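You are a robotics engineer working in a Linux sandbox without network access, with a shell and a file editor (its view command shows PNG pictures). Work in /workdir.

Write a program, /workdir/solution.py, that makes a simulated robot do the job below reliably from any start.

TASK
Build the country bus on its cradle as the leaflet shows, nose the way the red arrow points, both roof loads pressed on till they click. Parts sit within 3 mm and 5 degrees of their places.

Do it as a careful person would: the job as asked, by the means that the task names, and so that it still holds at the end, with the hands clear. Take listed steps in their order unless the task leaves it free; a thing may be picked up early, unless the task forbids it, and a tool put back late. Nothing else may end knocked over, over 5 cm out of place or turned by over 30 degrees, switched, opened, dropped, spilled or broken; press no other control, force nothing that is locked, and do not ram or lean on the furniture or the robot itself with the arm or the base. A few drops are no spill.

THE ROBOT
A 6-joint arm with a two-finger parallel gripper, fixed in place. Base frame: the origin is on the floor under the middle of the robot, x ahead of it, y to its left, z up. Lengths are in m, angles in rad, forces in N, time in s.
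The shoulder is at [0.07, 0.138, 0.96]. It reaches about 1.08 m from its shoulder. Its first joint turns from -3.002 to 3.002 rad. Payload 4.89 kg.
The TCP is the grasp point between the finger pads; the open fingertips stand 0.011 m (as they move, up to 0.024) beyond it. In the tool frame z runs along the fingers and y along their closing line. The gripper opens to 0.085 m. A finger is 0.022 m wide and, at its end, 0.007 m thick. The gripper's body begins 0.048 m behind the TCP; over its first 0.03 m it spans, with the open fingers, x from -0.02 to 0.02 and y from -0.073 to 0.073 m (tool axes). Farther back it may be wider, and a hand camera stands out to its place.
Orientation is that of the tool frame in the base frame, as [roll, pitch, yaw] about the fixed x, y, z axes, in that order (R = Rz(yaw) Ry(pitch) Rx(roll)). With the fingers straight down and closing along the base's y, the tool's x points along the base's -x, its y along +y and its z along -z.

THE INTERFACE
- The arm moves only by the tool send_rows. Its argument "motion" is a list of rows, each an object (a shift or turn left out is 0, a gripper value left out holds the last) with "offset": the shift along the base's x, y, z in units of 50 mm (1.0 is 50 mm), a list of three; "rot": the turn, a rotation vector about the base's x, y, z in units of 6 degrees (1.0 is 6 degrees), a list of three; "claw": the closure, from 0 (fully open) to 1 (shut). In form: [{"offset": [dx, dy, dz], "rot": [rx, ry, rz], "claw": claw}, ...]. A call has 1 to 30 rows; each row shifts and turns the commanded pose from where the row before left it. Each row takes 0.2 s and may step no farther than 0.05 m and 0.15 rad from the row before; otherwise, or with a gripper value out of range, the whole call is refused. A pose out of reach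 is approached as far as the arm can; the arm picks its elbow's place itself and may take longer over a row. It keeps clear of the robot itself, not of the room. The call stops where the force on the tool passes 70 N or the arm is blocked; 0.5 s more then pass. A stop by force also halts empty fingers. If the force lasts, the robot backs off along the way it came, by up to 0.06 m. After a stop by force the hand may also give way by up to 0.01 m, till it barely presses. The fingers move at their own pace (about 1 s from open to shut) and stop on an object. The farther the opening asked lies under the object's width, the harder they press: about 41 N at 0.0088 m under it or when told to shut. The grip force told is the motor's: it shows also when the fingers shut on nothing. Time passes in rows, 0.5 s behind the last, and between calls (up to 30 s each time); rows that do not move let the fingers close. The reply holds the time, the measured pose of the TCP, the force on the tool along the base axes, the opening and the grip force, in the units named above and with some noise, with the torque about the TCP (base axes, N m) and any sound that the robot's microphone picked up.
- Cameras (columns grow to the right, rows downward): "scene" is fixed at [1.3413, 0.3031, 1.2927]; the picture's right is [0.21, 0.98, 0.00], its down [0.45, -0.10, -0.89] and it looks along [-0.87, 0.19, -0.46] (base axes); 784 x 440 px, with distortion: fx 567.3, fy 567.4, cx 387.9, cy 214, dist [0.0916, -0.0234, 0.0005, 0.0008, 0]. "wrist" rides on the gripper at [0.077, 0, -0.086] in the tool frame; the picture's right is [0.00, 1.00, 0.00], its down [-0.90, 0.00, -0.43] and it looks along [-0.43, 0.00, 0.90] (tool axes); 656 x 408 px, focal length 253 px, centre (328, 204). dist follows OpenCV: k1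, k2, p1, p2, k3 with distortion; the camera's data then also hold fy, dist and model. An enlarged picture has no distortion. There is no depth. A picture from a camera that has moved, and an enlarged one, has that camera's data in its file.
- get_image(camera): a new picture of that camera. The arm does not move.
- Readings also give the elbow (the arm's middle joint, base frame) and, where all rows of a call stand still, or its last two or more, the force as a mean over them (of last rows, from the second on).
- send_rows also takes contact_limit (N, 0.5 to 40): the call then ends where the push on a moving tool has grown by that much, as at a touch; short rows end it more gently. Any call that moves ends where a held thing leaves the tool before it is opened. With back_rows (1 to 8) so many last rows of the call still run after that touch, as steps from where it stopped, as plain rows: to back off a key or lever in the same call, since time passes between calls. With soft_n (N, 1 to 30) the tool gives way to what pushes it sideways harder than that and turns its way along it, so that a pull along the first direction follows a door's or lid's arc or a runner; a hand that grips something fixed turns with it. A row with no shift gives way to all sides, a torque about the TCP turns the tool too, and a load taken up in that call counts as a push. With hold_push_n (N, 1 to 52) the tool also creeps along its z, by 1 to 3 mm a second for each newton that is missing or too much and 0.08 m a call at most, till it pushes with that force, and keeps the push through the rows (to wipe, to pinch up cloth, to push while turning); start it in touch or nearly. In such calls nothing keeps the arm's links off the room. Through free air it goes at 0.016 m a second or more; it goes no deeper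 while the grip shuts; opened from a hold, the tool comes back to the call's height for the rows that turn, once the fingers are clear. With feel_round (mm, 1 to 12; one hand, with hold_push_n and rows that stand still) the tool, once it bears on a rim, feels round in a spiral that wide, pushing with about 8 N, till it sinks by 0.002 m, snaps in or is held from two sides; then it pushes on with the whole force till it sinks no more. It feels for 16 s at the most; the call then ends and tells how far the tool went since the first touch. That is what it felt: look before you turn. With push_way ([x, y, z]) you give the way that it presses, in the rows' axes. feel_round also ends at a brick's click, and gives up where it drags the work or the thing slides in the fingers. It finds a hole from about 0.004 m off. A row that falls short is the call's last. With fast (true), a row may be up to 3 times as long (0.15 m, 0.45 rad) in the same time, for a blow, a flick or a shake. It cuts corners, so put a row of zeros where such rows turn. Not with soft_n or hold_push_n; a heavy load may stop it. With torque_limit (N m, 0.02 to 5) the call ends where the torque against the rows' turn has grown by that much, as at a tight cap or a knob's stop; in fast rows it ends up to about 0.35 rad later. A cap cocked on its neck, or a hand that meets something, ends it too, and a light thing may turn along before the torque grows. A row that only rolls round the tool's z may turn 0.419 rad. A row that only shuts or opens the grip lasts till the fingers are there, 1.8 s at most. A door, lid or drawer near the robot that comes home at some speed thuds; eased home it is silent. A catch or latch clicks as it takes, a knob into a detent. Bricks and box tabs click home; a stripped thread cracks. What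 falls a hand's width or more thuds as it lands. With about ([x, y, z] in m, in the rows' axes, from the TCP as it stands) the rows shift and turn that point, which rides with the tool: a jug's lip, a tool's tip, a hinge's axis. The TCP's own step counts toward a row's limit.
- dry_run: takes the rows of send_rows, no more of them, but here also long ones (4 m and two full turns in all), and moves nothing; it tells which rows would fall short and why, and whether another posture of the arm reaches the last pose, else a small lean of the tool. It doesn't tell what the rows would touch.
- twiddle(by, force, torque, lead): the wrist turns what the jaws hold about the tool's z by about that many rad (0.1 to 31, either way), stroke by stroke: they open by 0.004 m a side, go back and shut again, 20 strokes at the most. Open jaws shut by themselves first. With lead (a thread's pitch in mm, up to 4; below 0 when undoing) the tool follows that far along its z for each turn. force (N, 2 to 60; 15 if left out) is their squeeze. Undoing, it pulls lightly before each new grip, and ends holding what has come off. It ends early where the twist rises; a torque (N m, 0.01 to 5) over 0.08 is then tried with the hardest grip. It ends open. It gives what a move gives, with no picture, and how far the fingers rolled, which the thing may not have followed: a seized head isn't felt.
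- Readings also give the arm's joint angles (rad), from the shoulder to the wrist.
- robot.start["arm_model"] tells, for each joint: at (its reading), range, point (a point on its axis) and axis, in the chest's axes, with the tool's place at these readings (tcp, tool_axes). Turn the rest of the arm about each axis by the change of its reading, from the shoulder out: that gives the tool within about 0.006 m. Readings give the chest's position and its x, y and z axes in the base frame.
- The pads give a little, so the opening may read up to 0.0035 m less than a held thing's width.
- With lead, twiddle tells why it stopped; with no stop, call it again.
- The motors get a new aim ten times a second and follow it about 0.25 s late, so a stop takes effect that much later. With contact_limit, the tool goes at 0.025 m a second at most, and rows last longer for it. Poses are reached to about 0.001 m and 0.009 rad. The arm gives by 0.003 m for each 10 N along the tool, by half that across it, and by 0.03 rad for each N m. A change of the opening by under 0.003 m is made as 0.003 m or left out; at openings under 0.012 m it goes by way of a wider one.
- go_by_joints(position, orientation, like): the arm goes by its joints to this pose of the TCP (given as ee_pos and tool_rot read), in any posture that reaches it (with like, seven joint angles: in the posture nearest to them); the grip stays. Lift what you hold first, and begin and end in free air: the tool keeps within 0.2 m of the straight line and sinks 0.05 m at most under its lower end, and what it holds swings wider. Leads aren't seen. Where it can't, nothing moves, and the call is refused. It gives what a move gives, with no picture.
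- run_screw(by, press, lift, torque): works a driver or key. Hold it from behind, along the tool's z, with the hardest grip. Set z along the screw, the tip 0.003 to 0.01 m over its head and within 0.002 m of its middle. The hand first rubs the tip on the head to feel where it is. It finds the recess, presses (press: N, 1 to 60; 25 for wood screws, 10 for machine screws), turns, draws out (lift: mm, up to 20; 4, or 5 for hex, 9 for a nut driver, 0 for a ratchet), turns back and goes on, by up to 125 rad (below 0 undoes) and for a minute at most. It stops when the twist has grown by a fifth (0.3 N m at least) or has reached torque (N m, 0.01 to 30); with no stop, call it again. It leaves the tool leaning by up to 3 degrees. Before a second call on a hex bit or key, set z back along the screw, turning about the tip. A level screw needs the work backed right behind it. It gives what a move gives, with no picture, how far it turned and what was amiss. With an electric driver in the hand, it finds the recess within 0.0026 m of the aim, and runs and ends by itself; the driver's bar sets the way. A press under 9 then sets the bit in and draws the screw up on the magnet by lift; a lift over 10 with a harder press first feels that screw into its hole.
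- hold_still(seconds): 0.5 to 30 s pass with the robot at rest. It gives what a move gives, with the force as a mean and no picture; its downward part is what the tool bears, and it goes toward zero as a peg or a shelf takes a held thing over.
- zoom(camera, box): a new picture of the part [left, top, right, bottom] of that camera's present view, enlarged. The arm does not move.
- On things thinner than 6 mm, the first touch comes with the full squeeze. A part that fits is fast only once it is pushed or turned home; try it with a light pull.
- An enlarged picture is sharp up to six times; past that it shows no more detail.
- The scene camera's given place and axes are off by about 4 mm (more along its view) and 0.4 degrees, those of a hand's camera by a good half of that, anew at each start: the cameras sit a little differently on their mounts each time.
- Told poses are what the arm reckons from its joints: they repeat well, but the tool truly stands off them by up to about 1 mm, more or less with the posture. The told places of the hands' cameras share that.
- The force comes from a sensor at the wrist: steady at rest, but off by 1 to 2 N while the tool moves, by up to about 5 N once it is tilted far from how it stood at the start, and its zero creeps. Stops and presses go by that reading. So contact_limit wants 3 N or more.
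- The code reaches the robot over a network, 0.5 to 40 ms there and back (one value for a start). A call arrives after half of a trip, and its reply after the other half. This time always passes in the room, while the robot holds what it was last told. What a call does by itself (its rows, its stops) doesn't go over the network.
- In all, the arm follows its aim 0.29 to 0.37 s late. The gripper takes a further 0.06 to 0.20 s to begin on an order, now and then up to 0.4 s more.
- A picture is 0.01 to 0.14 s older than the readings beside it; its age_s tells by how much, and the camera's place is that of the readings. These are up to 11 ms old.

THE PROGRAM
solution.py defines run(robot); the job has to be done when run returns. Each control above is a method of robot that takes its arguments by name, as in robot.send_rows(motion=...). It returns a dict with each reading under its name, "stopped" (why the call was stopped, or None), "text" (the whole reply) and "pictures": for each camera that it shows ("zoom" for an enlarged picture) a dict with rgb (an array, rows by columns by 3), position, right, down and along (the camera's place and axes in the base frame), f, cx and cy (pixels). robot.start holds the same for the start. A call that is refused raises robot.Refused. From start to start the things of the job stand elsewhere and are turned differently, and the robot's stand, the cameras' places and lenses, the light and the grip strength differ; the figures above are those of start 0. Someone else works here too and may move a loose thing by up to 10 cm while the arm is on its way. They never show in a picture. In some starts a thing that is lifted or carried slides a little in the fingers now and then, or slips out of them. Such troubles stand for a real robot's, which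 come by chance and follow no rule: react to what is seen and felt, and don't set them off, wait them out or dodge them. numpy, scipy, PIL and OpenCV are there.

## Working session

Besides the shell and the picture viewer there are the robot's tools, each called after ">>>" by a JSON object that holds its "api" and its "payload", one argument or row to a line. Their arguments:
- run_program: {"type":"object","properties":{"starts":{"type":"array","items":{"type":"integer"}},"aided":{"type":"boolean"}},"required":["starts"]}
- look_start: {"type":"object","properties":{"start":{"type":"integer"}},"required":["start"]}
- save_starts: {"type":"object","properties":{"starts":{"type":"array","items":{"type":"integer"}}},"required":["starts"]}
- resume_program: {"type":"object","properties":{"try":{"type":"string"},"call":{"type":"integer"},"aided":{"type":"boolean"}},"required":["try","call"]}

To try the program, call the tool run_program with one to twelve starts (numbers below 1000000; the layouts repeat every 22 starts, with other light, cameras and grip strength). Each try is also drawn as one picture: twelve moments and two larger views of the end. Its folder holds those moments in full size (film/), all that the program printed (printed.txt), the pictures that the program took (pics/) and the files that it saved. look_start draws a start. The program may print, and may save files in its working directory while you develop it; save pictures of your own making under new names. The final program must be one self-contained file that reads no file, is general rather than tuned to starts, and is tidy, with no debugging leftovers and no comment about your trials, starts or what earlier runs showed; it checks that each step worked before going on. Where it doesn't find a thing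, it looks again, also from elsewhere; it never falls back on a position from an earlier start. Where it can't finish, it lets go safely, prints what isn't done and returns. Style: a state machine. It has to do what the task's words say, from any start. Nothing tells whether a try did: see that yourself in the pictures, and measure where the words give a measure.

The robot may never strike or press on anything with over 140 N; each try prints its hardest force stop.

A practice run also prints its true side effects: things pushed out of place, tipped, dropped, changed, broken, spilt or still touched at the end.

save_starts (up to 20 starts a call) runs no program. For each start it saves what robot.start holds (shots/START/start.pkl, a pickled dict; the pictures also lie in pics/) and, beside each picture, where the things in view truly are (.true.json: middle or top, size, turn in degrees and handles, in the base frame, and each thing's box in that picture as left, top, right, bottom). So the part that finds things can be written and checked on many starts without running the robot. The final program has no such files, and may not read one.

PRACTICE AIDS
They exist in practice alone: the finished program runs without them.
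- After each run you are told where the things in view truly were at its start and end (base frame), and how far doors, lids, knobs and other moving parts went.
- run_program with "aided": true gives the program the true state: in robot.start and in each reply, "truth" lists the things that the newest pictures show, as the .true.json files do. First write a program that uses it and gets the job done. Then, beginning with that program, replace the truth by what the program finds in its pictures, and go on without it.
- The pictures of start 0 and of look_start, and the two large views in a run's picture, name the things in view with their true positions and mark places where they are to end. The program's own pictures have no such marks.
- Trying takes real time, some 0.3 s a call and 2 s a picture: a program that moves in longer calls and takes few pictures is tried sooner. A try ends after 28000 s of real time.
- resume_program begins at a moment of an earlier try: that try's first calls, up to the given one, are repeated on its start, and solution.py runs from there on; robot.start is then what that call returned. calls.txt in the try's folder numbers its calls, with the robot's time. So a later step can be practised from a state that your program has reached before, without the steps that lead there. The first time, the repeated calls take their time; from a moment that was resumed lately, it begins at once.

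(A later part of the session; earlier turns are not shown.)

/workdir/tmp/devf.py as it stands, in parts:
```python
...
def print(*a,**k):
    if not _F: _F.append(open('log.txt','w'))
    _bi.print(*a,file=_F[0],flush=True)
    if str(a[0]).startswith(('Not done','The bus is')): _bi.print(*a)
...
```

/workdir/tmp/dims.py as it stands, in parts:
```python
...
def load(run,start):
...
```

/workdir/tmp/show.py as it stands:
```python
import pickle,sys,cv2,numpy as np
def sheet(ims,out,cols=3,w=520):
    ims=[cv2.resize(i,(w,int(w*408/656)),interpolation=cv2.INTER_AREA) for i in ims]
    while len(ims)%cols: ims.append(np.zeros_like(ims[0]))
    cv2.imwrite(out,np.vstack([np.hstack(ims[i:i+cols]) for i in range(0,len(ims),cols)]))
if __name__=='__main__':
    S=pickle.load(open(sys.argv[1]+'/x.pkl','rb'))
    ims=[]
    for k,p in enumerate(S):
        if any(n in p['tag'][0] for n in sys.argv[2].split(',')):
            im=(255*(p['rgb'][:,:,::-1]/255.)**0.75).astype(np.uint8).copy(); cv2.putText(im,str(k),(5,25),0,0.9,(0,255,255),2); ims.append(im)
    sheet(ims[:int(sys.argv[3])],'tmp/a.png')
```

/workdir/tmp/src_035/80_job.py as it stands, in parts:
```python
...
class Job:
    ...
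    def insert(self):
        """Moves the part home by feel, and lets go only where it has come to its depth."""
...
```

>>> {"api": "run_program", "payload": {
  "starts": [203,204,205,206,207,208,209,210,211,212,213,214]
}}

```text
start 203: the program ran to its end; ended at 689 s after 467 calls; force stops 0; side effects: none; picture: runs/035_start203/film.png
truly, at the start (base frame, m): bus chassis middle [0.393, 0.475, 0.759], turned 3.0 degrees; wheel set middle [0.24, 0.376, 0.76], turned -177.0 degrees; wheel set middle [0.375, 0.35, 0.76], turned 141.0 degrees; bus bumper middle [0.002, 0.502, 0.747], turned 118.0 degrees; bus bonnet middle [0.158, 0.452, 0.754], turned 84.0 degrees; bus body middle [0.675, 0.41, 0.755], turned 119.0 degrees; bus bench middle [0.591, 0.693, 0.761], turned 179.0 degrees; bus bench middle [0.473, 0.392, 0.761], turned 7.0 degrees; bus bench middle [0.676, 0.702, 0.761], turned -24.0 degrees; windscreen panel middle [0.573, 0.565, 0.78], turned 0.0 degrees; tail board middle [0.395, 0.697, 0.774], turned -32.0 degrees; spare wheel middle [0.491, 0.723, 0.756], turned 177.0 degrees; bus roof middle [0.123, 0.604, 0.753], turned -103.0 degrees; toy milk churn middle [0.502, 0.328, 0.753], turned 53.0 degrees; toy coffee sack middle [0.76, 0.613, 0.757], turned -135.0 degrees; balcony shutter middle [-0.037, 0.68, 0.777], turned 0.0 degrees
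truly, at the end (base frame, m): bus chassis middle [0.38, 0.575, 0.785], turned 0.0 degrees; wheel set middle [0.311, 0.574, 0.776], turned -180.0 degrees; wheel set middle [0.464, 0.575, 0.776], turned 0.0 degrees; bus bumper middle [0.491, 0.574, 0.784], turned 0.0 degrees; bus bonnet middle [0.466, 0.575, 0.811], turned 0.0 degrees; bus body middle [0.348, 0.575, 0.812], turned 0.0 degrees; bus bench middle [0.348, 0.575, 0.827], turned 0.0 degrees; bus bench middle [0.306, 0.575, 0.827], turned 0.0 degrees; bus bench middle [0.39, 0.575, 0.827], turned 0.0 degrees; windscreen panel middle [0.427, 0.575, 0.84], turned 0.0 degrees; tail board middle [0.26, 0.576, 0.84], turned 0.0 degrees; spare wheel middle [0.254, 0.576, 0.833], turned 0.0 degrees; bus roof middle [0.348, 0.575, 0.881], turned 0.0 degrees; toy milk churn middle [0.378, 0.575, 0.898], turned 86.0 degrees; toy coffee sack middle [0.308, 0.575, 0.897], turned 67.0 degrees; leaflet middle [0.43, 0.869, 0.873], turned 5.0 degrees
The chassis is in place.
The wheel set is in place.
The wheel set is in place.
The bumper is in place.
carry: the arm stopped: stopped in row 5: the held thing left the tool; the commanded pose is now the measured one
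The bonnet is in place.
The body is in place.
The bench is in place.
The bench is in place.
The bench is in place.
The tail board is in place.
The windscreen is in place.
The spare wheel is in place.
The roof is in place.
The sack is in place.
The churn is in place.
The bus is built.

start 204: the program ran to its end; ended at 787 s after 508 calls; force stops 0; side effects: none; picture: runs/035_start204/film.png
truly, at the start (base frame, m): bus chassis middle [0.189, 0.394, 0.759], turned 96.0 degrees; wheel set middle [0.273, 0.391, 0.76], turned 79.0 degrees; wheel set middle [0.056, 0.5, 0.76], turned 88.0 degrees; bus bumper middle [0.048, 0.428, 0.747], turned 76.0 degrees; bus bonnet middle [0.249, 0.756, 0.754], turned -17.0 degrees; bus body middle [0.695, 0.489, 0.755], turned 68.0 degrees; bus bench middle [0.451, 0.398, 0.761], turned 166.0 degrees; bus bench middle [0.575, 0.503, 0.761], turned -91.0 degrees; bus bench middle [0.702, 0.636, 0.761], turned 112.0 degrees; windscreen panel middle [0.473, 0.615, 0.78], turned 0.0 degrees; tail board middle [0.45, 0.73, 0.774], turned 77.0 degrees; spare wheel middle [0.364, 0.784, 0.755], turned -116.0 degrees; bus roof middle [0.03, 0.672, 0.753], turned -35.0 degrees; toy milk churn middle [0.278, 0.512, 0.753], turned -59.0 degrees; toy coffee sack middle [0.392, 0.552, 0.757], turned 60.0 degrees
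truly, at the end (base frame, m): bus chassis middle [0.279, 0.625, 0.785], turned 0.0 degrees; wheel set middle [0.364, 0.626, 0.776], turned 0.0 degrees; wheel set middle [0.212, 0.625, 0.776], turned -180.0 degrees; bus bumper middle [0.391, 0.626, 0.784], turned 0.0 degrees; bus bonnet middle [0.367, 0.625, 0.811], turned 0.0 degrees; bus body middle [0.249, 0.625, 0.812], turned 0.0 degrees; bus bench middle [0.207, 0.624, 0.827], turned 0.0 degrees; bus bench middle [0.249, 0.624, 0.827], turned 0.0 degrees; bus bench middle [0.291, 0.625, 0.827], turned 0.0 degrees; windscreen panel middle [0.328, 0.625, 0.84], turned 0.0 degrees; tail board middle [0.162, 0.625, 0.84], turned 0.0 degrees; spare wheel middle [0.158, 0.625, 0.833], turned -180.0 degrees; bus roof middle [0.249, 0.626, 0.881], turned 0.0 degrees; toy milk churn middle [0.279, 0.626, 0.898], turned -90.0 degrees; toy coffee sack middle [0.209, 0.626, 0.897], turned -113.0 degrees; leaflet middle [0.326, 0.932, 0.873], turned 0.0 degrees
The chassis is in place.
The wheel set is in place.
The wheel set is in place.
The bumper is in place.
The bonnet is in place.
The body is in place.
The bench is in place.
The bench is in place.
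The bench is in place.
carry: the arm stopped: stopped in row 6: the held thing left the tool; the commanded pose is now the measured one
The tail board is in place.
The windscreen is in place.
carry: the arm stopped: stopped in row 22: the held thing left the tool; the commanded pose is now the measured one
The spare wheel is in place.
The roof is in place.
pick: the sack is not where it was
The sack is in place.
The churn is in place.
The bus is built.

start 205: the program ran to its end; ended at 1100 s after 763 calls; force stops 0; side effects: none; picture: runs/035_start205/film.png
truly, at the start (base frame, m): bus chassis middle [0.332, 0.422, 0.759], turned 1.0 degrees; wheel set middle [0.018, 0.415, 0.76], turned -31.0 degrees; wheel set middle [0.189, 0.532, 0.76], turned 37.0 degrees; bus bumper middle [0.032, 0.755, 0.747], turned 14.0 degrees; bus bonnet middle [0.292, 0.297, 0.754], turned 168.0 degrees; bus body middle [0.802, 0.467, 0.755], turned 93.0 degrees; bus bench middle [0.452, 0.686, 0.761], turned -130.0 degrees; bus bench middle [0.671, 0.836, 0.761], turned 93.0 degrees; bus bench middle [0.53, 0.381, 0.761], turned 37.0 degrees; windscreen panel middle [0.573, 0.565, 0.78], turned 0.0 degrees; tail board middle [0.678, 0.457, 0.774], turned 121.0 degrees; spare wheel middle [0.612, 0.486, 0.755], turned 157.0 degrees; bus roof middle [0.156, 0.653, 0.753], turned 14.0 degrees; toy milk churn middle [0.556, 0.627, 0.753], turned 91.0 degrees; toy coffee sack middle [0.593, 0.364, 0.757], turned -136.0 degrees; baluster middle [-0.032, 0.61, 0.765], turned 0.0 degrees
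truly, at the end (base frame, m): bus chassis middle [0.38, 0.575, 0.785], turned 0.0 degrees; wheel set middle [0.465, 0.575, 0.776], turned -180.0 degrees; wheel set middle [0.311, 0.575, 0.776], turned 0.0 degrees; bus bumper middle [0.491, 0.574, 0.784], turned 0.0 degrees; bus bonnet middle [0.467, 0.574, 0.811], turned 0.0 degrees; bus body middle [0.349, 0.575, 0.812], turned 0.0 degrees; bus bench middle [0.307, 0.575, 0.827], turned 0.0 degrees; bus bench middle [0.391, 0.575, 0.827], turned 0.0 degrees; bus bench middle [0.348, 0.575, 0.827], turned 0.0 degrees; windscreen panel middle [0.428, 0.574, 0.84], turned 0.0 degrees; tail board middle [0.262, 0.575, 0.84], turned 0.0 degrees; spare wheel middle [0.258, 0.575, 0.833], turned 0.0 degrees; bus roof middle [0.349, 0.574, 0.881], turned 0.0 degrees; toy milk churn middle [0.379, 0.574, 0.898], turned -105.0 degrees; toy coffee sack middle [0.309, 0.574, 0.897], turned 157.0 degrees; leaflet middle [0.363, 0.869, 0.873], turned 5.0 degrees
The chassis is in place.
The wheel set is in place.
The wheel set is in place.
The bumper is in place.
carry: the arm stopped: stopped in row 14: the held thing left the tool; the commanded pose is now the measured one
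The bonnet is in place.
carry: the arm stopped: stopped in row 8: the held thing left the tool; the commanded pose is now the measured one
The body is in place.
The bench is in place.
The bench is in place.
The bench is in place.
The tail board is in place.
The windscreen is in place.
The spare wheel is in place.
The roof is in place.
carry: the arm stopped: stopped in row 16: the held thing left the tool; the commanded pose is now the measured one
carry: the arm stopped: stopped in row 25: the held thing left the tool; the commanded pose is now the measured one
align: the sack does not show in the fingers
align: the sack does not show in the fingers
align: the sack does not show in the fingers
carry: the arm stopped: stopped in row 12: the held thing left the tool; the commanded pose is now the measured one
align: the sack does not show in the fingers
align: the sack does not show in the fingers
The sack is in place.
The churn is in place.
The bus is built.

start 206: the program ran to its end; ended at 682 s after 470 calls; force stops 0; side effects: none; picture: runs/035_start206/film.png
truly, at the start (base frame, m): bus chassis middle [0.338, 0.63, 0.759], turned 5.0 degrees; wheel set middle [0.319, 0.489, 0.76], turned -32.0 degrees; wheel set middle [-0.034, 0.687, 0.76], turned -70.0 degrees; bus bumper middle [0.071, 0.607, 0.747], turned -100.0 degrees; bus bonnet middle [0.121, 0.511, 0.754], turned 87.0 degrees; bus body middle [0.721, 0.595, 0.755], turned 78.0 degrees; bus bench middle [0.55, 0.829, 0.761], turned -180.0 degrees; bus bench middle [0.512, 0.595, 0.761], turned -177.0 degrees; bus bench middle [0.586, 0.613, 0.761], turned 66.0 degrees; windscreen panel middle [0.473, 0.715, 0.78], turned 0.0 degrees; tail board middle [0.619,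 0.49, 0.774], turned -21.0 degrees; spare wheel middle [0.369, 0.85, 0.755], turned -11.0 degrees; bus roof middle [0.019, 0.831, 0.753], turned 173.0 degrees; toy milk churn middle [0.244, 0.855, 0.753], turned -24.0 degrees; toy coffee sack middle [0.614, 0.844, 0.757], turned 148.0 degrees
truly, at the end (base frame, m): bus chassis middle [0.279, 0.725, 0.785], turned 0.0 degrees; wheel set middle [0.365, 0.725, 0.776], turned -180.0 degrees; wheel set middle [0.212, 0.725, 0.776], turned 180.0 degrees; bus bumper middle [0.391, 0.725, 0.784], turned 0.0 degrees; bus bonnet middle [0.367, 0.725, 0.811], turned 0.0 degrees; bus body middle [0.249, 0.725, 0.812], turned 0.0 degrees; bus bench middle [0.25, 0.725, 0.827], turned 0.0 degrees; bus bench middle [0.207, 0.725, 0.827], turned 0.0 degrees; bus bench middle [0.291, 0.726, 0.827], turned 0.0 degrees; windscreen panel middle [0.328, 0.725, 0.84], turned 0.0 degrees; tail board middle [0.162, 0.725, 0.84], turned 0.0 degrees; spare wheel middle [0.158, 0.725, 0.833], turned -180.0 degrees; bus roof middle [0.249, 0.725, 0.881], turned 0.0 degrees; toy milk churn middle [0.279, 0.725, 0.898], turned -90.0 degrees; toy coffee sack middle [0.209, 0.725, 0.897], turned 157.0 degrees; leaflet middle [0.227, 0.997, 0.873], turned -3.0 degrees
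The chassis is in place.
The wheel set is in place.
The wheel set is in place.
The bumper is in place.
The bonnet is in place.
The body is in place.
The bench is in place.
The bench is in place.
The bench is in place.
The tail board is in place.
The windscreen is in place.
The spare wheel is in place.
The roof is in place.
The sack is in place.
The churn is in place.
The bus is built.

start 207: the program ran to its end; ended at 696 s after 461 calls; force stops 0; side effects: none; picture: runs/035_start207/film.png
truly, at the start (base frame, m): bus chassis middle [0.441, 0.446, 0.759], turned -179.0 degrees; wheel set middle [0.101, 0.485, 0.76], turned -88.0 degrees; wheel set middle [0.168, 0.564, 0.76], turned -91.0 degrees; bus bumper middle [0.283, 0.388, 0.747], turned -101.0 degrees; bus bonnet middle [0.049, 0.383, 0.754], turned 126.0 degrees; bus body middle [0.723, 0.75, 0.755], turned -84.0 degrees; bus bench middle [0.532, 0.251, 0.761], turned -118.0 degrees; bus bench middle [0.465, 0.324, 0.761], turned 173.0 degrees; bus bench middle [0.504, 0.705, 0.761], turned -119.0 degrees; windscreen panel middle [0.573, 0.565, 0.78], turned 0.0 degrees; tail board middle [0.633, 0.72, 0.774], turned -76.0 degrees; spare wheel middle [0.778, 0.503, 0.755], turned -147.0 degrees; bus roof middle [0.052, 0.666, 0.753], turned -72.0 degrees; toy milk churn middle [0.435, 0.725, 0.753], turned 63.0 degrees; toy coffee sack middle [0.679, 0.505, 0.757], turned -66.0 degrees; baluster middle [-0.032, 0.61, 0.765], turned 0.0 degrees
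truly, at the end (base frame, m): bus chassis middle [0.38, 0.575, 0.785], turned 0.0 degrees; wheel set middle [0.465, 0.573, 0.776], turned 180.0 degrees; wheel set middle [0.312, 0.575, 0.776], turned 179.0 degrees; bus bumper middle [0.491, 0.574, 0.784], turned 0.0 degrees; bus bonnet middle [0.466, 0.575, 0.811], turned 0.0 degrees; bus body middle [0.348, 0.575, 0.812], turned 0.0 degrees; bus bench middle [0.39, 0.575, 0.827], turned 0.0 degrees; bus bench middle [0.348, 0.575, 0.827], turned 0.0 degrees; bus bench middle [0.306, 0.574, 0.827], turned 0.0 degrees; windscreen panel middle [0.427, 0.575, 0.84], turned 0.0 degrees; tail board middle [0.261, 0.575, 0.84], turned 0.0 degrees; spare wheel middle [0.257, 0.575, 0.833], turned 180.0 degrees; bus roof middle [0.348, 0.575, 0.881], turned -1.0 degrees; toy milk churn middle [0.378, 0.574, 0.898], turned -105.0 degrees; toy coffee sack middle [0.309, 0.575, 0.897], turned -81.0 degrees; leaflet middle [0.411, 0.882, 0.873], turned -1.0 degrees
The chassis is in place.
The wheel set is in place.
The wheel set is in place.
The bumper is in place.
The bonnet is in place.
The body is in place.
pick: the bench is not where it was
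The bench is in place.
The bench is in place.
The bench is in place.
The tail board is in place.
The windscreen is in place.
The spare wheel is in place.
The roof is in place.
The sack is in place.
The churn is in place.
The bus is built.

start 208: the program ran to its end; ended at 676 s after 448 calls; force stops 0; side effects: none; picture: runs/035_start208/film.png
truly, at the start (base frame, m): bus chassis middle [0.466, 0.373, 0.759], turned -92.0 degrees; wheel set middle [0.093, 0.531, 0.76], turned 149.0 degrees; wheel set middle [0.372, 0.356, 0.76], turned 125.0 degrees; bus bumper middle [0.196, 0.369, 0.747], turned -170.0 degrees; bus bonnet middle [0.275, 0.507, 0.754], turned 88.0 degrees; bus body middle [0.864, 0.516, 0.755], turned -89.0 degrees; bus bench middle [0.547, 0.699, 0.761], turned 155.0 degrees; bus bench middle [0.767, 0.321, 0.761], turned -64.0 degrees; bus bench middle [0.951, 0.499, 0.761], turned -169.0 degrees; windscreen panel middle [0.673, 0.565, 0.78], turned 0.0 degrees; tail board middle [0.526, 0.364, 0.774], turned -156.0 degrees; spare wheel middle [0.824, 0.64, 0.755], turned 11.0 degrees; bus roof middle [0.192, 0.64, 0.753], turned 87.0 degrees; toy milk churn middle [0.631, 0.446, 0.753], turned -20.0 degrees; toy coffee sack middle [0.718, 0.379, 0.757], turned 2.0 degrees; baluster middle [0.068, 0.61, 0.765], turned 0.0 degrees
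truly, at the end (base frame, m): bus chassis middle [0.48, 0.575, 0.785], turned 0.0 degrees; wheel set middle [0.565, 0.575, 0.776], turned 0.0 degrees; wheel set middle [0.411, 0.575, 0.776], turned 0.0 degrees; bus bumper middle [0.591, 0.575, 0.784], turned 0.0 degrees; bus bonnet middle [0.567, 0.575, 0.811], turned 0.0 degrees; bus body middle [0.449, 0.575, 0.812], turned 0.0 degrees; bus bench middle [0.408, 0.576, 0.827], turned 0.0 degrees; bus bench middle [0.449, 0.576, 0.827], turned 0.0 degrees; bus bench middle [0.492, 0.575, 0.827], turned 0.0 degrees; windscreen panel middle [0.528, 0.575, 0.84], turned 0.0 degrees; tail board middle [0.362, 0.576, 0.84], turned 0.0 degrees; spare wheel middle [0.358, 0.576, 0.833], turned 0.0 degrees; bus roof middle [0.449, 0.576, 0.881], turned -1.0 degrees; toy milk churn middle [0.479, 0.575, 0.898], turned -93.0 degrees; toy coffee sack middle [0.409, 0.576, 0.897], turned -104.0 degrees; leaflet middle [0.511, 0.855, 0.873], turned 1.0 degrees
The chassis is in place.
The wheel set is in place.
The wheel set is in place.
The bumper is in place.
The bonnet is in place.
The body is in place.
The bench is in place.
The bench is in place.
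The bench is in place.
The tail board is in place.
The windscreen is in place.
The spare wheel is in place.
The roof is in place.
The sack is in place.
The churn is in place.
The bus is built.

start 209: the program ran to its end; ended at 804 s after 566 calls; force stops 0; side effects: none; picture: runs/035_start209/film.png
truly, at the start (base frame, m): bus chassis middle [0.464, 0.153, 0.759], turned 39.0 degrees; wheel set middle [0.402, 0.187, 0.76], turned 142.0 degrees; wheel set middle [0.636, 0.064, 0.76], turned 36.0 degrees; bus bumper middle [0.351, 0.414, 0.747], turned 124.0 degrees; bus bonnet middle [0.696, 0.37, 0.754], turned 157.0 degrees; bus body middle [0.947, -0.135, 0.755], turned 38.0 degrees; bus bench middle [0.71, -0.149, 0.761], turned -42.0 degrees; bus bench middle [0.579, -0.018, 0.761], turned 99.0 degrees; bus bench middle [0.958, -0.271, 0.761], turned 141.0 degrees; windscreen panel middle [0.84, 0.03, 0.78], turned -45.0 degrees; tail board middle [0.854, 0.222, 0.774], turned -8.0 degrees; spare wheel middle [0.93, 0.118, 0.755], turned -18.0 degrees; bus roof middle [0.541, 0.473, 0.753], turned -128.0 degrees; toy milk churn middle [0.649, -0.037, 0.753], turned 177.0 degrees; toy coffee sack middle [0.774, 0.254, 0.757], turned 111.0 degrees; threaded chimney middle [0.244, 0.569, 0.755], turned -45.0 degrees
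truly, at the end (base frame, m): bus chassis middle [0.71, 0.174, 0.785], turned -45.0 degrees; wheel set middle [0.77, 0.113, 0.776], turned -45.0 degrees; wheel set middle [0.662, 0.221, 0.776], turned 135.0 degrees; bus bumper middle [0.789, 0.095, 0.784], turned -45.0 degrees; bus bonnet middle [0.772, 0.111, 0.811], turned -45.0 degrees; bus body middle [0.688, 0.196, 0.812], turned -45.0 degrees; bus bench middle [0.688, 0.195, 0.827], turned -44.0 degrees; bus bench middle [0.659, 0.225, 0.827], turned -45.0 degrees; bus bench middle [0.719, 0.166, 0.827], turned -45.0 degrees; windscreen panel middle [0.745, 0.14, 0.84], turned 135.0 degrees; tail board middle [0.626, 0.257, 0.84], turned -45.0 degrees; spare wheel middle [0.624, 0.26, 0.833], turned -45.0 degrees; bus roof middle [0.688, 0.196, 0.881], turned -45.0 degrees; toy milk churn middle [0.71, 0.174, 0.898], turned -135.0 degrees; toy coffee sack middle [0.66, 0.224, 0.897], turned 112.0 degrees; leaflet middle [0.924, 0.365, 0.873], turned -44.0 degrees
The chassis is in place.
carry: the arm stopped: stopped in row 5: the held thing left the tool; the commanded pose is now the measured one
pick: the wheel set is not where it was
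carry: the arm stopped: stopped in row 28: the held thing left the tool; the commanded pose is now the measured one
The wheel set is in place.
The wheel set is in place.
The bumper is in place.
The bonnet is in place.
The body is in place.
The bench is in place.
The bench is in place.
The bench is in place.
The tail board is in place.
The windscreen is in place.
The spare wheel is in place.
The roof is in place.
The sack is in place.
The churn is in place.
The bus is built.

start 210: the program ran to its end; ended at 752 s after 531 calls; force stops 0; side effects: none; picture: runs/035_start210/film.png
truly, at the start (base frame, m): bus chassis middle [0.695, -0.332, 0.759], turned 94.0 degrees; wheel set middle [0.425, -0.379, 0.76], turned -107.0 degrees; wheel set middle [0.383, -0.293, 0.76], turned -48.0 degrees; bus bumper middle [0.654, 0.037, 0.747], turned -106.0 degrees; bus bonnet middle [0.382, -0.029, 0.754], turned -67.0 degrees; bus body middle [0.576, -0.753, 0.755], turned -162.0 degrees; bus bench middle [0.4, -0.497, 0.761], turned 11.0 degrees; bus bench middle [0.338, -0.575, 0.761], turned 61.0 degrees; bus bench middle [0.429, -0.586, 0.761], turned -79.0 degrees; windscreen panel middle [0.565, -0.523, 0.78], turned -90.0 degrees; tail board middle [0.648, -0.534, 0.774], turned -45.0 degrees; spare wheel middle [0.828, -0.628, 0.755], turned 10.0 degrees; bus roof middle [0.668, -0.098, 0.753], turned 128.0 degrees; toy milk churn middle [0.411, -0.664, 0.753], turned 19.0 degrees; toy coffee sack middle [0.712, -0.534, 0.757], turned 1.0 degrees; balcony shutter middle [0.68, 0.087, 0.777], turned -90.0 degrees
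truly, at the end (base frame, m): bus chassis middle [0.575, -0.329, 0.785], turned -90.0 degrees; wheel set middle [0.575, -0.262, 0.776], turned 90.0 degrees; wheel set middle [0.575, -0.414, 0.776], turned 90.0 degrees; bus bumper middle [0.575, -0.441, 0.784], turned -90.0 degrees; bus bonnet middle [0.575, -0.417, 0.811], turned -90.0 degrees; bus body middle [0.575, -0.299, 0.812], turned 90.0 degrees; bus bench middle [0.575, -0.257, 0.827], turned -90.0 degrees; bus bench middle [0.576, -0.34, 0.827], turned -90.0 degrees; bus bench middle [0.575, -0.298, 0.827], turned -90.0 degrees; windscreen panel middle [0.575, -0.377, 0.84], turned 90.0 degrees; tail board middle [0.576, -0.211, 0.84], turned -90.0 degrees; spare wheel middle [0.576, -0.206, 0.833], turned 90.0 degrees; bus roof middle [0.576, -0.299, 0.881], turned -90.0 degrees; toy milk churn middle [0.576, -0.329, 0.898], turned -178.0 degrees; toy coffee sack middle [0.576, -0.259, 0.897], turned -146.0 degrees; leaflet middle [0.876, -0.345, 0.873], turned -88.0 degrees
The chassis is in place.
The wheel set is in place.
The wheel set is in place.
The bumper is in place.
The bonnet is in place.
The body is in place.
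The bench is in place.
The bench is in place.
The bench is in place.
The tail board is in place.
The windscreen is in place.
carry: the arm stopped: stopped in row 6: the held thing left the tool; the commanded pose is now the measured one
carry: the arm stopped: stopped in row 10: the held thing left the tool; the commanded pose is now the measured one
The spare wheel is in place.
The roof is in place.
The sack is in place.
The churn is in place.
The bus is built.

start 211: the program ran to its end; ended at 1569 s after 1004 calls; force stops 0; side effects: none; picture: runs/035_start211/film.png
truly, at the start (base frame, m): bus chassis middle [0.327, 0.573, 0.759], turned -3.0 degrees; wheel set middle [0.058, 0.475, 0.76], turned -178.0 degrees; wheel set middle [0.077, 0.585, 0.76], turned -58.0 degrees; bus bumper middle [0.251, 0.471, 0.747], turned -157.0 degrees; bus bonnet middle [0.094, 0.78, 0.754], turned 15.0 degrees; bus body middle [0.763, 0.678, 0.755], turned -80.0 degrees; bus bench middle [0.504, 0.481, 0.761], turned -135.0 degrees; bus bench middle [0.386, 0.505, 0.761], turned 76.0 degrees; bus bench middle [0.432, 0.769, 0.761], turned -76.0 degrees; windscreen panel middle [0.523, 0.665, 0.78], turned 0.0 degrees; tail board middle [0.609, 0.779, 0.774], turned -51.0 degrees; spare wheel middle [0.622, 0.841, 0.755], turned -31.0 degrees; bus roof middle [-0.006, 0.741, 0.753], turned 88.0 degrees; toy milk churn middle [0.503, 0.789, 0.753], turned 51.0 degrees; toy coffee sack middle [0.499, 0.575, 0.757], turned -72.0 degrees; baluster middle [-0.082, 0.71, 0.765], turned 0.0 degrees
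truly, at the end (base frame, m): bus chassis middle [0.331, 0.675, 0.785], turned 0.0 degrees; wheel set middle [0.416, 0.674, 0.776], turned 179.0 degrees; wheel set middle [0.263, 0.676, 0.776], turned 179.0 degrees; bus bumper middle [0.442, 0.673, 0.784], turned 0.0 degrees; bus bonnet middle [0.418, 0.674, 0.811], turned 0.0 degrees; bus body middle [0.097, 0.695, 0.755], turned 0.0 degrees; bus bench middle [0.136, 0.695, 0.772], turned 0.0 degrees; bus bench middle [0.055, 0.695, 0.77], turned 0.0 degrees; bus bench middle [0.096, 0.695, 0.77], turned 0.0 degrees; windscreen panel middle [0.15, 0.691, 0.781], turned -2.0 degrees; tail board middle [0.218, 0.507, 0.753], turned 150.0 degrees; spare wheel middle [0.224, 0.503, 0.749], turned 143.0 degrees; bus roof middle [0.051, 0.5, 0.753], turned -60.0 degrees; toy milk churn middle [0.503, 0.789, 0.753], turned 51.0 degrees; toy coffee sack middle [0.499, 0.575, 0.757], turned -72.0 degrees; lacquer tin middle [0.855, 0.75, 0.771], turned 0.0 degrees
The chassis is in place.
The wheel set is in place.
The wheel set is in place.
The bumper is in place.
The bonnet is in place.
The body is in place.
carry: the arm stopped: stopped in row 5: the held thing left the tool; the commanded pose is now the measured one
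The bench is in place.
The bench is in place.
The bench is in place.
The tail board is in place.
The windscreen is in place.
carry: the arm stopped: stopped in row 6: the held thing left the tool; the commanded pose is now the measured one
carry: the arm stopped: stopped in row 4: the held thing left the tool; the commanded pose is now the measured one
pick: the spare wheel is not where it was
The spare wheel is in place.
insert: the tail board does not go in
insert: the tail board does not go in
insert: the tail board does not go in
align: the body does not show in the fingers
align: the body does not show in the fingers
align: the body does not show in the fingers
align: the body does not show in the fingers
align: the body does not show in the fingers
The body is nowhere to be seen.
Not done: body, bench, bench, bench, tail board, windscreen, spare wheel, roof, sack, churn

start 212: the program ran to its end; ended at 770 s after 512 calls; force stops 0; side effects: none; picture: runs/035_start212/film.png
truly, at the start (base frame, m): bus chassis middle [0.298, 0.505, 0.759], turned -164.0 degrees; wheel set middle [0.177, 0.791, 0.76], turned -66.0 degrees; wheel set middle [-0.102, 0.51, 0.76], turned 79.0 degrees; bus bumper middle [0.039, 0.544, 0.747], turned -87.0 degrees; bus bonnet middle [0.135, 0.503, 0.754], turned 176.0 degrees; bus body middle [0.677, 0.786, 0.755], turned 54.0 degrees; bus bench middle [0.462, 0.537, 0.761], turned -34.0 degrees; bus bench middle [0.385, 0.786, 0.761], turned -178.0 degrees; bus bench middle [0.534, 0.784, 0.761], turned 86.0 degrees; windscreen panel middle [0.473, 0.665, 0.78], turned 0.0 degrees; tail board middle [0.448, 0.79, 0.774], turned 123.0 degrees; spare wheel middle [0.656, 0.503, 0.755], turned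 -144.0 degrees; bus roof middle [0.021, 0.699, 0.753], turned 130.0 degrees; toy milk churn middle [0.561, 0.839, 0.753], turned 121.0 degrees; toy coffee sack middle [0.325, 0.789, 0.757], turned 51.0 degrees; leaflet middle [0.28, 0.939, 0.873], turned 0.0 degrees
truly, at the end (base frame, m): bus chassis middle [0.28, 0.675, 0.785], turned 0.0 degrees; wheel set middle [0.212, 0.675, 0.776], turned 0.0 degrees; wheel set middle [0.365, 0.675, 0.776], turned 180.0 degrees; bus bumper middle [0.391, 0.674, 0.784], turned 0.0 degrees; bus bonnet middle [0.367, 0.675, 0.811], turned 0.0 degrees; bus body middle [0.249, 0.675, 0.812], turned 180.0 degrees; bus bench middle [0.249, 0.675, 0.827], turned 0.0 degrees; bus bench middle [0.207, 0.675, 0.827], turned 0.0 degrees; bus bench middle [0.291, 0.675, 0.827], turned 0.0 degrees; windscreen panel middle [0.328, 0.674, 0.84], turned 0.0 degrees; tail board middle [0.162, 0.675, 0.84], turned 0.0 degrees; bus roof middle [0.249, 0.674, 0.881], turned 0.0 degrees; toy milk churn middle [0.279, 0.674, 0.898], turned -67.0 degrees; toy coffee sack middle [0.209, 0.674, 0.897], turned -158.0 degrees; leaflet middle [0.28, 0.939, 0.873], turned 0.0 degrees
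The chassis is in place.
The wheel set is in place.
The wheel set is in place.
The bumper is in place.
The bonnet is in place.
pick: the body is not where it was
The body is in place.
The bench is in place.
The bench is in place.
The bench is in place.
The tail board is in place.
The windscreen is in place.
The spare wheel is in place.
The roof is in place.
The sack is in place.
The churn is in place.
The bus is built.

start 213: the program ran to its end; ended at 722 s after 486 calls; force stops 0; side effects: none; picture: runs/035_start213/film.png
truly, at the start (base frame, m): bus chassis middle [0.229, 0.348, 0.759], turned -38.0 degrees; wheel set middle [0.098, 0.561, 0.76], turned -114.0 degrees; wheel set middle [0.115, 0.685, 0.76], turned 176.0 degrees; bus bumper middle [0.337, 0.687, 0.747], turned -68.0 degrees; bus bonnet middle [0.391, 0.378, 0.754], turned -129.0 degrees; bus body middle [0.785, 0.549, 0.755], turned 90.0 degrees; bus bench middle [0.601, 0.459, 0.761], turned -175.0 degrees; bus bench middle [0.486, 0.3, 0.761], turned 85.0 degrees; bus bench middle [0.62, 0.778, 0.761], turned -106.0 degrees; windscreen panel middle [0.573, 0.565, 0.78], turned 0.0 degrees; tail board middle [0.534, 0.664, 0.774], turned -166.0 degrees; spare wheel middle [0.424, 0.641, 0.755], turned -84.0 degrees; bus roof middle [0.186, 0.6, 0.753], turned 87.0 degrees; toy milk churn middle [0.447, 0.691, 0.753], turned -121.0 degrees; toy coffee sack middle [0.656, 0.406, 0.757], turned -70.0 degrees
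truly, at the end (base frame, m): bus chassis middle [0.38, 0.575, 0.785], turned 0.0 degrees; wheel set middle [0.311, 0.575, 0.776], turned 0.0 degrees; wheel set middle [0.465, 0.575, 0.776], turned 180.0 degrees; bus bumper middle [0.491, 0.574, 0.784], turned 0.0 degrees; bus bonnet middle [0.467, 0.574, 0.811], turned 0.0 degrees; bus body middle [0.349, 0.575, 0.812], turned 0.0 degrees; bus bench middle [0.307, 0.574, 0.827], turned 0.0 degrees; bus bench middle [0.35, 0.575, 0.827], turned 0.0 degrees; bus bench middle [0.391, 0.574, 0.827], turned 0.0 degrees; windscreen panel middle [0.428, 0.575, 0.84], turned 0.0 degrees; tail board middle [0.262, 0.574, 0.84], turned 0.0 degrees; spare wheel middle [0.258, 0.574, 0.833], turned 0.0 degrees; bus roof middle [0.349, 0.574, 0.881], turned 0.0 degrees; toy milk churn middle [0.379, 0.574, 0.898], turned -90.0 degrees; toy coffee sack middle [0.309, 0.575, 0.897], turned -171.0 degrees; leaflet middle [0.354, 0.862, 0.873], turned -4.0 degrees
The chassis is in place.
The wheel set is in place.
The wheel set is in place.
The bumper is in place.
The bonnet is in place.
The body is in place.
The bench is in place.
The bench is in place.
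The bench is in place.
The tail board is in place.
The windscreen is in place.
The spare wheel is in place.
The roof is in place.
The sack is in place.
The churn is in place.
The bus is built.

start 214: the program ran to its end; ended at 698 s after 493 calls; force stops 0; side effects: none; picture: runs/035_start214/film.png
truly, at the start (base frame, m): bus chassis middle [0.454, 0.473, 0.759], turned 170.0 degrees; wheel set middle [0.223, 0.673, 0.76], turned 133.0 degrees; wheel set middle [0.379, 0.335, 0.76], turned 43.0 degrees; bus bumper middle [0.409, 0.68, 0.747], turned 41.0 degrees; bus bonnet middle [0.264, 0.455, 0.754], turned 92.0 degrees; bus body middle [0.848, 0.455, 0.755], turned -83.0 degrees; bus bench middle [0.712, 0.459, 0.761], turned -150.0 degrees; bus bench middle [0.5, 0.38, 0.761], turned -116.0 degrees; bus bench middle [0.516, 0.693, 0.761], turned 24.0 degrees; windscreen panel middle [0.623, 0.565, 0.78], turned 0.0 degrees; tail board middle [0.672, 0.305, 0.774], turned 6.0 degrees; spare wheel middle [0.582, 0.594, 0.756], turned 90.0 degrees; bus roof middle [0.105, 0.588, 0.753], turned -88.0 degrees; toy milk churn middle [0.67, 0.659, 0.753], turned -80.0 degrees; toy coffee sack middle [0.835, 0.682, 0.757], turned -142.0 degrees
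truly, at the end (base frame, m): bus chassis middle [0.43, 0.575, 0.785], turned 0.0 degrees; wheel set middle [0.362, 0.575, 0.776], turned 0.0 degrees; wheel set middle [0.515, 0.575, 0.776], turned 180.0 degrees; bus bumper middle [0.541, 0.574, 0.784], turned 0.0 degrees; bus bonnet middle [0.517, 0.575, 0.811], turned 0.0 degrees; bus body middle [0.399, 0.575, 0.812], turned 0.0 degrees; bus bench middle [0.441, 0.575, 0.827], turned 0.0 degrees; bus bench middle [0.399, 0.575, 0.827], turned 0.0 degrees; bus bench middle [0.357, 0.575, 0.827], turned 0.0 degrees; windscreen panel middle [0.478, 0.575, 0.84], turned 0.0 degrees; tail board middle [0.312, 0.575, 0.84], turned 0.0 degrees; spare wheel middle [0.308, 0.575, 0.833], turned 0.0 degrees; bus roof middle [0.399, 0.575, 0.881], turned 0.0 degrees; toy milk churn middle [0.429, 0.575, 0.898], turned -93.0 degrees; toy coffee sack middle [0.359, 0.575, 0.897], turned -112.0 degrees; leaflet middle [0.431, 0.865, 0.873], turned -4.0 degrees
The chassis is in place.
The wheel set is in place.
The wheel set is in place.
The bumper is in place.
The bonnet is in place.
The body is in place.
The bench is in place.
The bench is in place.
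The bench is in place.
The tail board is in place.
The windscreen is in place.
The spare wheel is in place.
The roof is in place.
pick: the sack is not where it was
The sack is in place.
The churn is in place.
The bus is built.
```

```bash
cd /workdir; cat runs/035_start211/printed.txt | head -40; wc -l runs/035_start211/calls.txt; ls runs/035_start211/pics | wc -l; cat tmp/res.py; cat tmp/devres.py | head -30
```

```text
The chassis is in place.
The wheel set is in place.
The wheel set is in place.
The bumper is in place.
The bonnet is in place.
The body is in place.
carry: the arm stopped: stopped in row 5: the held thing left the tool; the commanded pose is now the measured one
The bench is in place.
The bench is in place.
The bench is in place.
The tail board is in place.
The windscreen is in place.
carry: the arm stopped: stopped in row 6: the held thing left the tool; the commanded pose is now the measured one
carry: the arm stopped: stopped in row 4: the held thing left the tool; the commanded pose is now the measured one
pick: the spare wheel is not where it was
The spare wheel is in place.
insert: the tail board does not go in
insert: the tail board does not go in
insert: the tail board does not go in
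align: the body does not show in the fingers
align: the body does not show in the fingers
align: the body does not show in the fingers
align: the body does not show in the fingers
align: the body does not show in the fingers
The body is nowhere to be seen.
Not done: body, bench, bench, bench, tail board, windscreen, spare wheel, roof, sack, churn
1004 runs/035_start211/calls.txt
1222
def run(robot):
    f='/workdir/runs/029_start157/snap/'; d=_pk.load(open(f+'0345_plan.pkl','rb')); r=_pk.load(open(f+'relief.pkl','rb'))
    KN={k.name:k for k in KIT+[CRADLE,RACK]}
    spy=_Spy(robot); spy.start=r['start']; j=Job(spy); j.arm.read(robot.start); j.arm.mount=d['mount']
    w=j.world=World(j.arm.chain); j.eyes=Eyes(j.arm,w)
    w.bodies=[Body(KN[n],T) for n,T,q in d['bodies']]; w.built=[w.bodies[i] for i in d['built']]; w.cradle=w.bodies[0]
    for b,(n,T,q) in zip(w.bodies,d['bodies']): b.quality=q
    w.relief=r['relief'].astype(float); w.ground=d['ground'].astype(float); w.headroom=0
    for s,i in zip(j.steps,d['steps']): s.body=None if i is None else w.bodies[i]
    w.seats=[Body(s.kind,j.seat(s)) for s in j.steps]
    j.step=j.steps[11]; j.body=w.bodies[d['body']]; j.body.T=j.seat(j.step); _S['job']=j
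    j.locate=j.verify
    j.run()
# ---- dev only: tracing
import time as _t, os as _os, pickle as _pk, builtins as _bi
_np=np.set_printoptions(precision=2,suppress=True,linewidth=200)
_S={'t':0,'n':0,'job':None,'pics':[],'drop':False}; _INJECT=0.0; _rng=np.random.default_rng()
_F=[]
def print(*a,**k):
    if not _F: _F.append(open('log.txt','w'))
    _bi.print(*a,file=_F[0],flush=True)
    if str(a[0]).startswith(('Not done','The bus is')): _bi.print(*a)
def _overlay(pic,bodies,others,name):
    im=(255*(pic.rgb[:,:,::-1]/255.)**0.75).astype(np.uint8).copy()
    for b in bodies:
        m=Match(pic,b,others,MM)
        if not m.count: continue
        for u,f in zip(pic.project(m.points)[0]-0.5,m.found()): cv2.circle(im,tuple(int(round(a*8)) for a in u),8,(0,255,0) if f>0.4 else (0,0,255),-1,cv2.LINE_AA,3)
    _os.makedirs('ov',exist_ok=True); cv2.imwrite(f'ov/{_S["n"]:04d}_{name}.jpg'.replace(' ','_'),im[::-1,::-1])
def _log(*a): print(f'[{_S["t"]:6.1f} #{_S["n"]}]',*a)
def _state_of(j):
    w=j.world; B=w.bodies
    return dict(n=_S['n'],T=j.arm.T,opening=j.arm.opening,mount=j.arm.mount.copy(),bodies=[(b.kind.name,b.T.copy(),b.quality) for b in B],built=[B.index(b) for b in w.built],
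        body=B.index(j.body) if j.body in B else None,step=j.steps.index(j.step) if False else [s is j.step for s in j.steps],steps=[B.index(s.body) if s.body in B else None for s in j.steps],ground=w.ground.astype(np.float32),failures=list(j.failures))
def _dump(name,**d):
    _os.makedirs('snap',exist_ok=True); _pk.dump(d,open(f'snap/{name}.pkl'.replace(' ','_'),'wb'))
class _Spy:
    def __init__(s,r): s.r=r; s.start=r.start; s.Refused=r.Refused; s.claw=0.
    def __getattr__(s,k):
        def f(**kw):
            drop=k=='send_rows' and _S['drop'] and len(kw['motion'])>7
            if drop:
                i=int(_rng.integers(3,len(kw['motion'])-2)); m=[dict(r) for r in kw['motion'][:i+2]]; m[i]['claw']=max(0.,s.claw-0.3); kw=dict(kw,motion=m); _S['drop']=False
```

View /workdir/runs/035_start211/film.png

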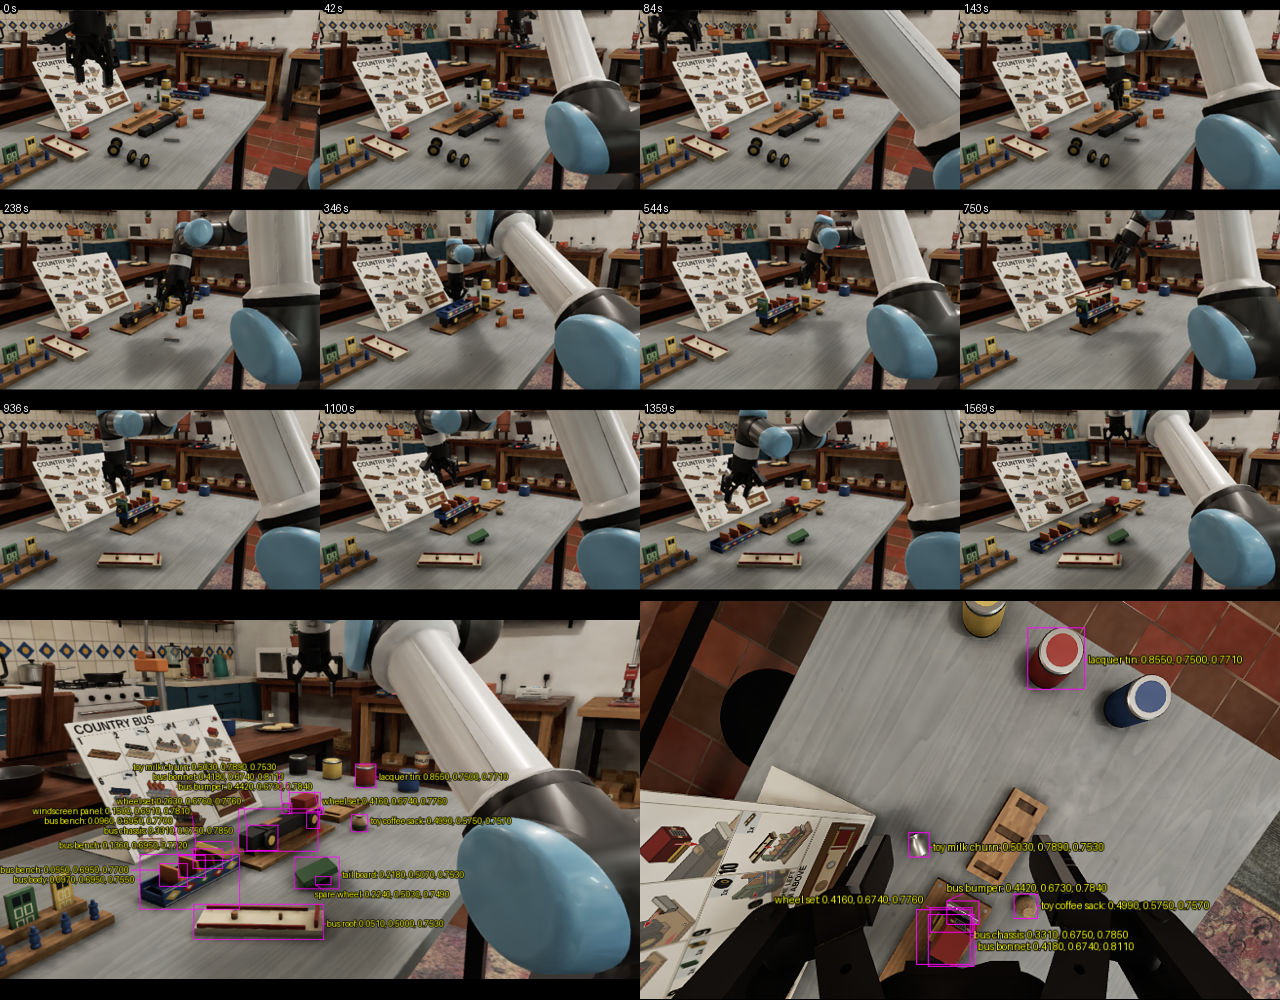

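```bash
cd /workdir && python3 - <<'EOF'
import glob,os,json
run='runs/035_start211'
calls=[l.split() for l in open(run+'/calls.txt')]
imgs=[(int(c[0]),float(c[1]),c[3]) for c in calls if c[3] in('get_image','zoom')]
fs=sorted([f for f in glob.glob(run+'/pics/*.png') if not os.path.basename(f).startswith('000')],key=lambda f:int(os.path.basename(f).split('_')[0]))
print(len(imgs),len(fs))
out=[]
for (n,t,k),f in zip(imgs,fs):
    if 640<t<960 and 'wrist' in f:
        j=json.load(open(f[:-3]+'json')); out.append(f"{n}/{t:.0f}s/{os.path.basename(f).split('_')[0]}@{[round(x*1000) for x in j['position']]}")
print('\n'.join(out))
EOF
```

```text
609 609
490/650s/534@[409, 529, 1040]
497/655s/541@[412, 382, 1000]
500/658s/544@[410, 445, 905]
503/668s/547@[405, 536, 912]
507/673s/552@[501, 535, 906]
510/676s/555@[411, 536, 1039]
517/679s/562@[484, 456, 906]
520/688s/565@[392, 460, 911]
527/701s/572@[47, 674, 880]
530/704s/575@[52, 676, 840]
535/712s/581@[75, 676, 895]
538/716s/584@[-131, 742, 968]
541/722s/587@[-9, 667, 894]
547/734s/593@[224, 675, 1006]
550/737s/596@[224, 676, 986]
556/744s/602@[224, 676, 1010]
559/750s/606@[452, 553, 1018]
562/753s/609@[331, 502, 1016]
565/756s/612@[209, 553, 1018]
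568/760s/615@[126, 676, 985]
571/763s/618@[112, 676, 1017]
574/769s/621@[162, 761, 1017]
577/785s/624@[119, 675, 994]
580/789s/627@[164, 753, 994]
583/794s/631@[98, 675, 993]
586/802s/634@[227, 520, 966]
589/808s/637@[227, 677, 1039]
591/810s/639@[228, 527, 1000]
595/834s/643@[123, 678, 1019]
598/842s/647@[161, 591, 1011]
601/856s/650@[109, 674, 1016]
604/862s/653@[160, 763, 1015]
607/874s/656@[117, 676, 993]
610/879s/659@[177, 674, 1101]
613/887s/663@[301, 798, 1101]
617/902s/667@[378, 663, 1001]
623/913s/673@[88, 435, 872]
626/916s/676@[88, 434, 855]
632/924s/682@[210, 575, 1017]
635/931s/685@[310, 675, 1017]
638/936s/689@[275, 675, 1007]
644/945s/695@[296, 675, 1022]
647/947s/698@[273, 674, 1037]
650/950s/701@[257, 671, 1042]
653/952s/704@[245, 678, 1046]
656/956s/707@[240, 670, 1008]
659/959s/710@[240, 672, 1008]
```

```bash
cd /workdir && cat > tmp/pv.py <<'EOF'
import sys,cv2,glob
sys.path.insert(0,'/workdir/tmp')
from show import sheet
d=sys.argv[1]; ims=[]
for n in sys.argv[2].split(','):
    f=sorted(glob.glob(f'{d}/pics/{int(n):03d}_*.png'))[0]; im=cv2.imread(f)[::-1,::-1].copy(); im=(255*(im/255.)**.7).astype('uint8'); cv2.putText(im,n,(5,25),0,0.9,(0,255,255),2); ims.append(im)
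sheet(ims,'/workdir/tmp/a.png',int(sys.argv[3]) if len(sys.argv)>3 else 3,int(sys.argv[4]) if len(sys.argv)>4 else 520)
EOF
python3 tmp/pv.py runs/035_start211 582,585,594,597,603,607,610,613,616,619,622,625 3 540
```

```text
(no output)
```

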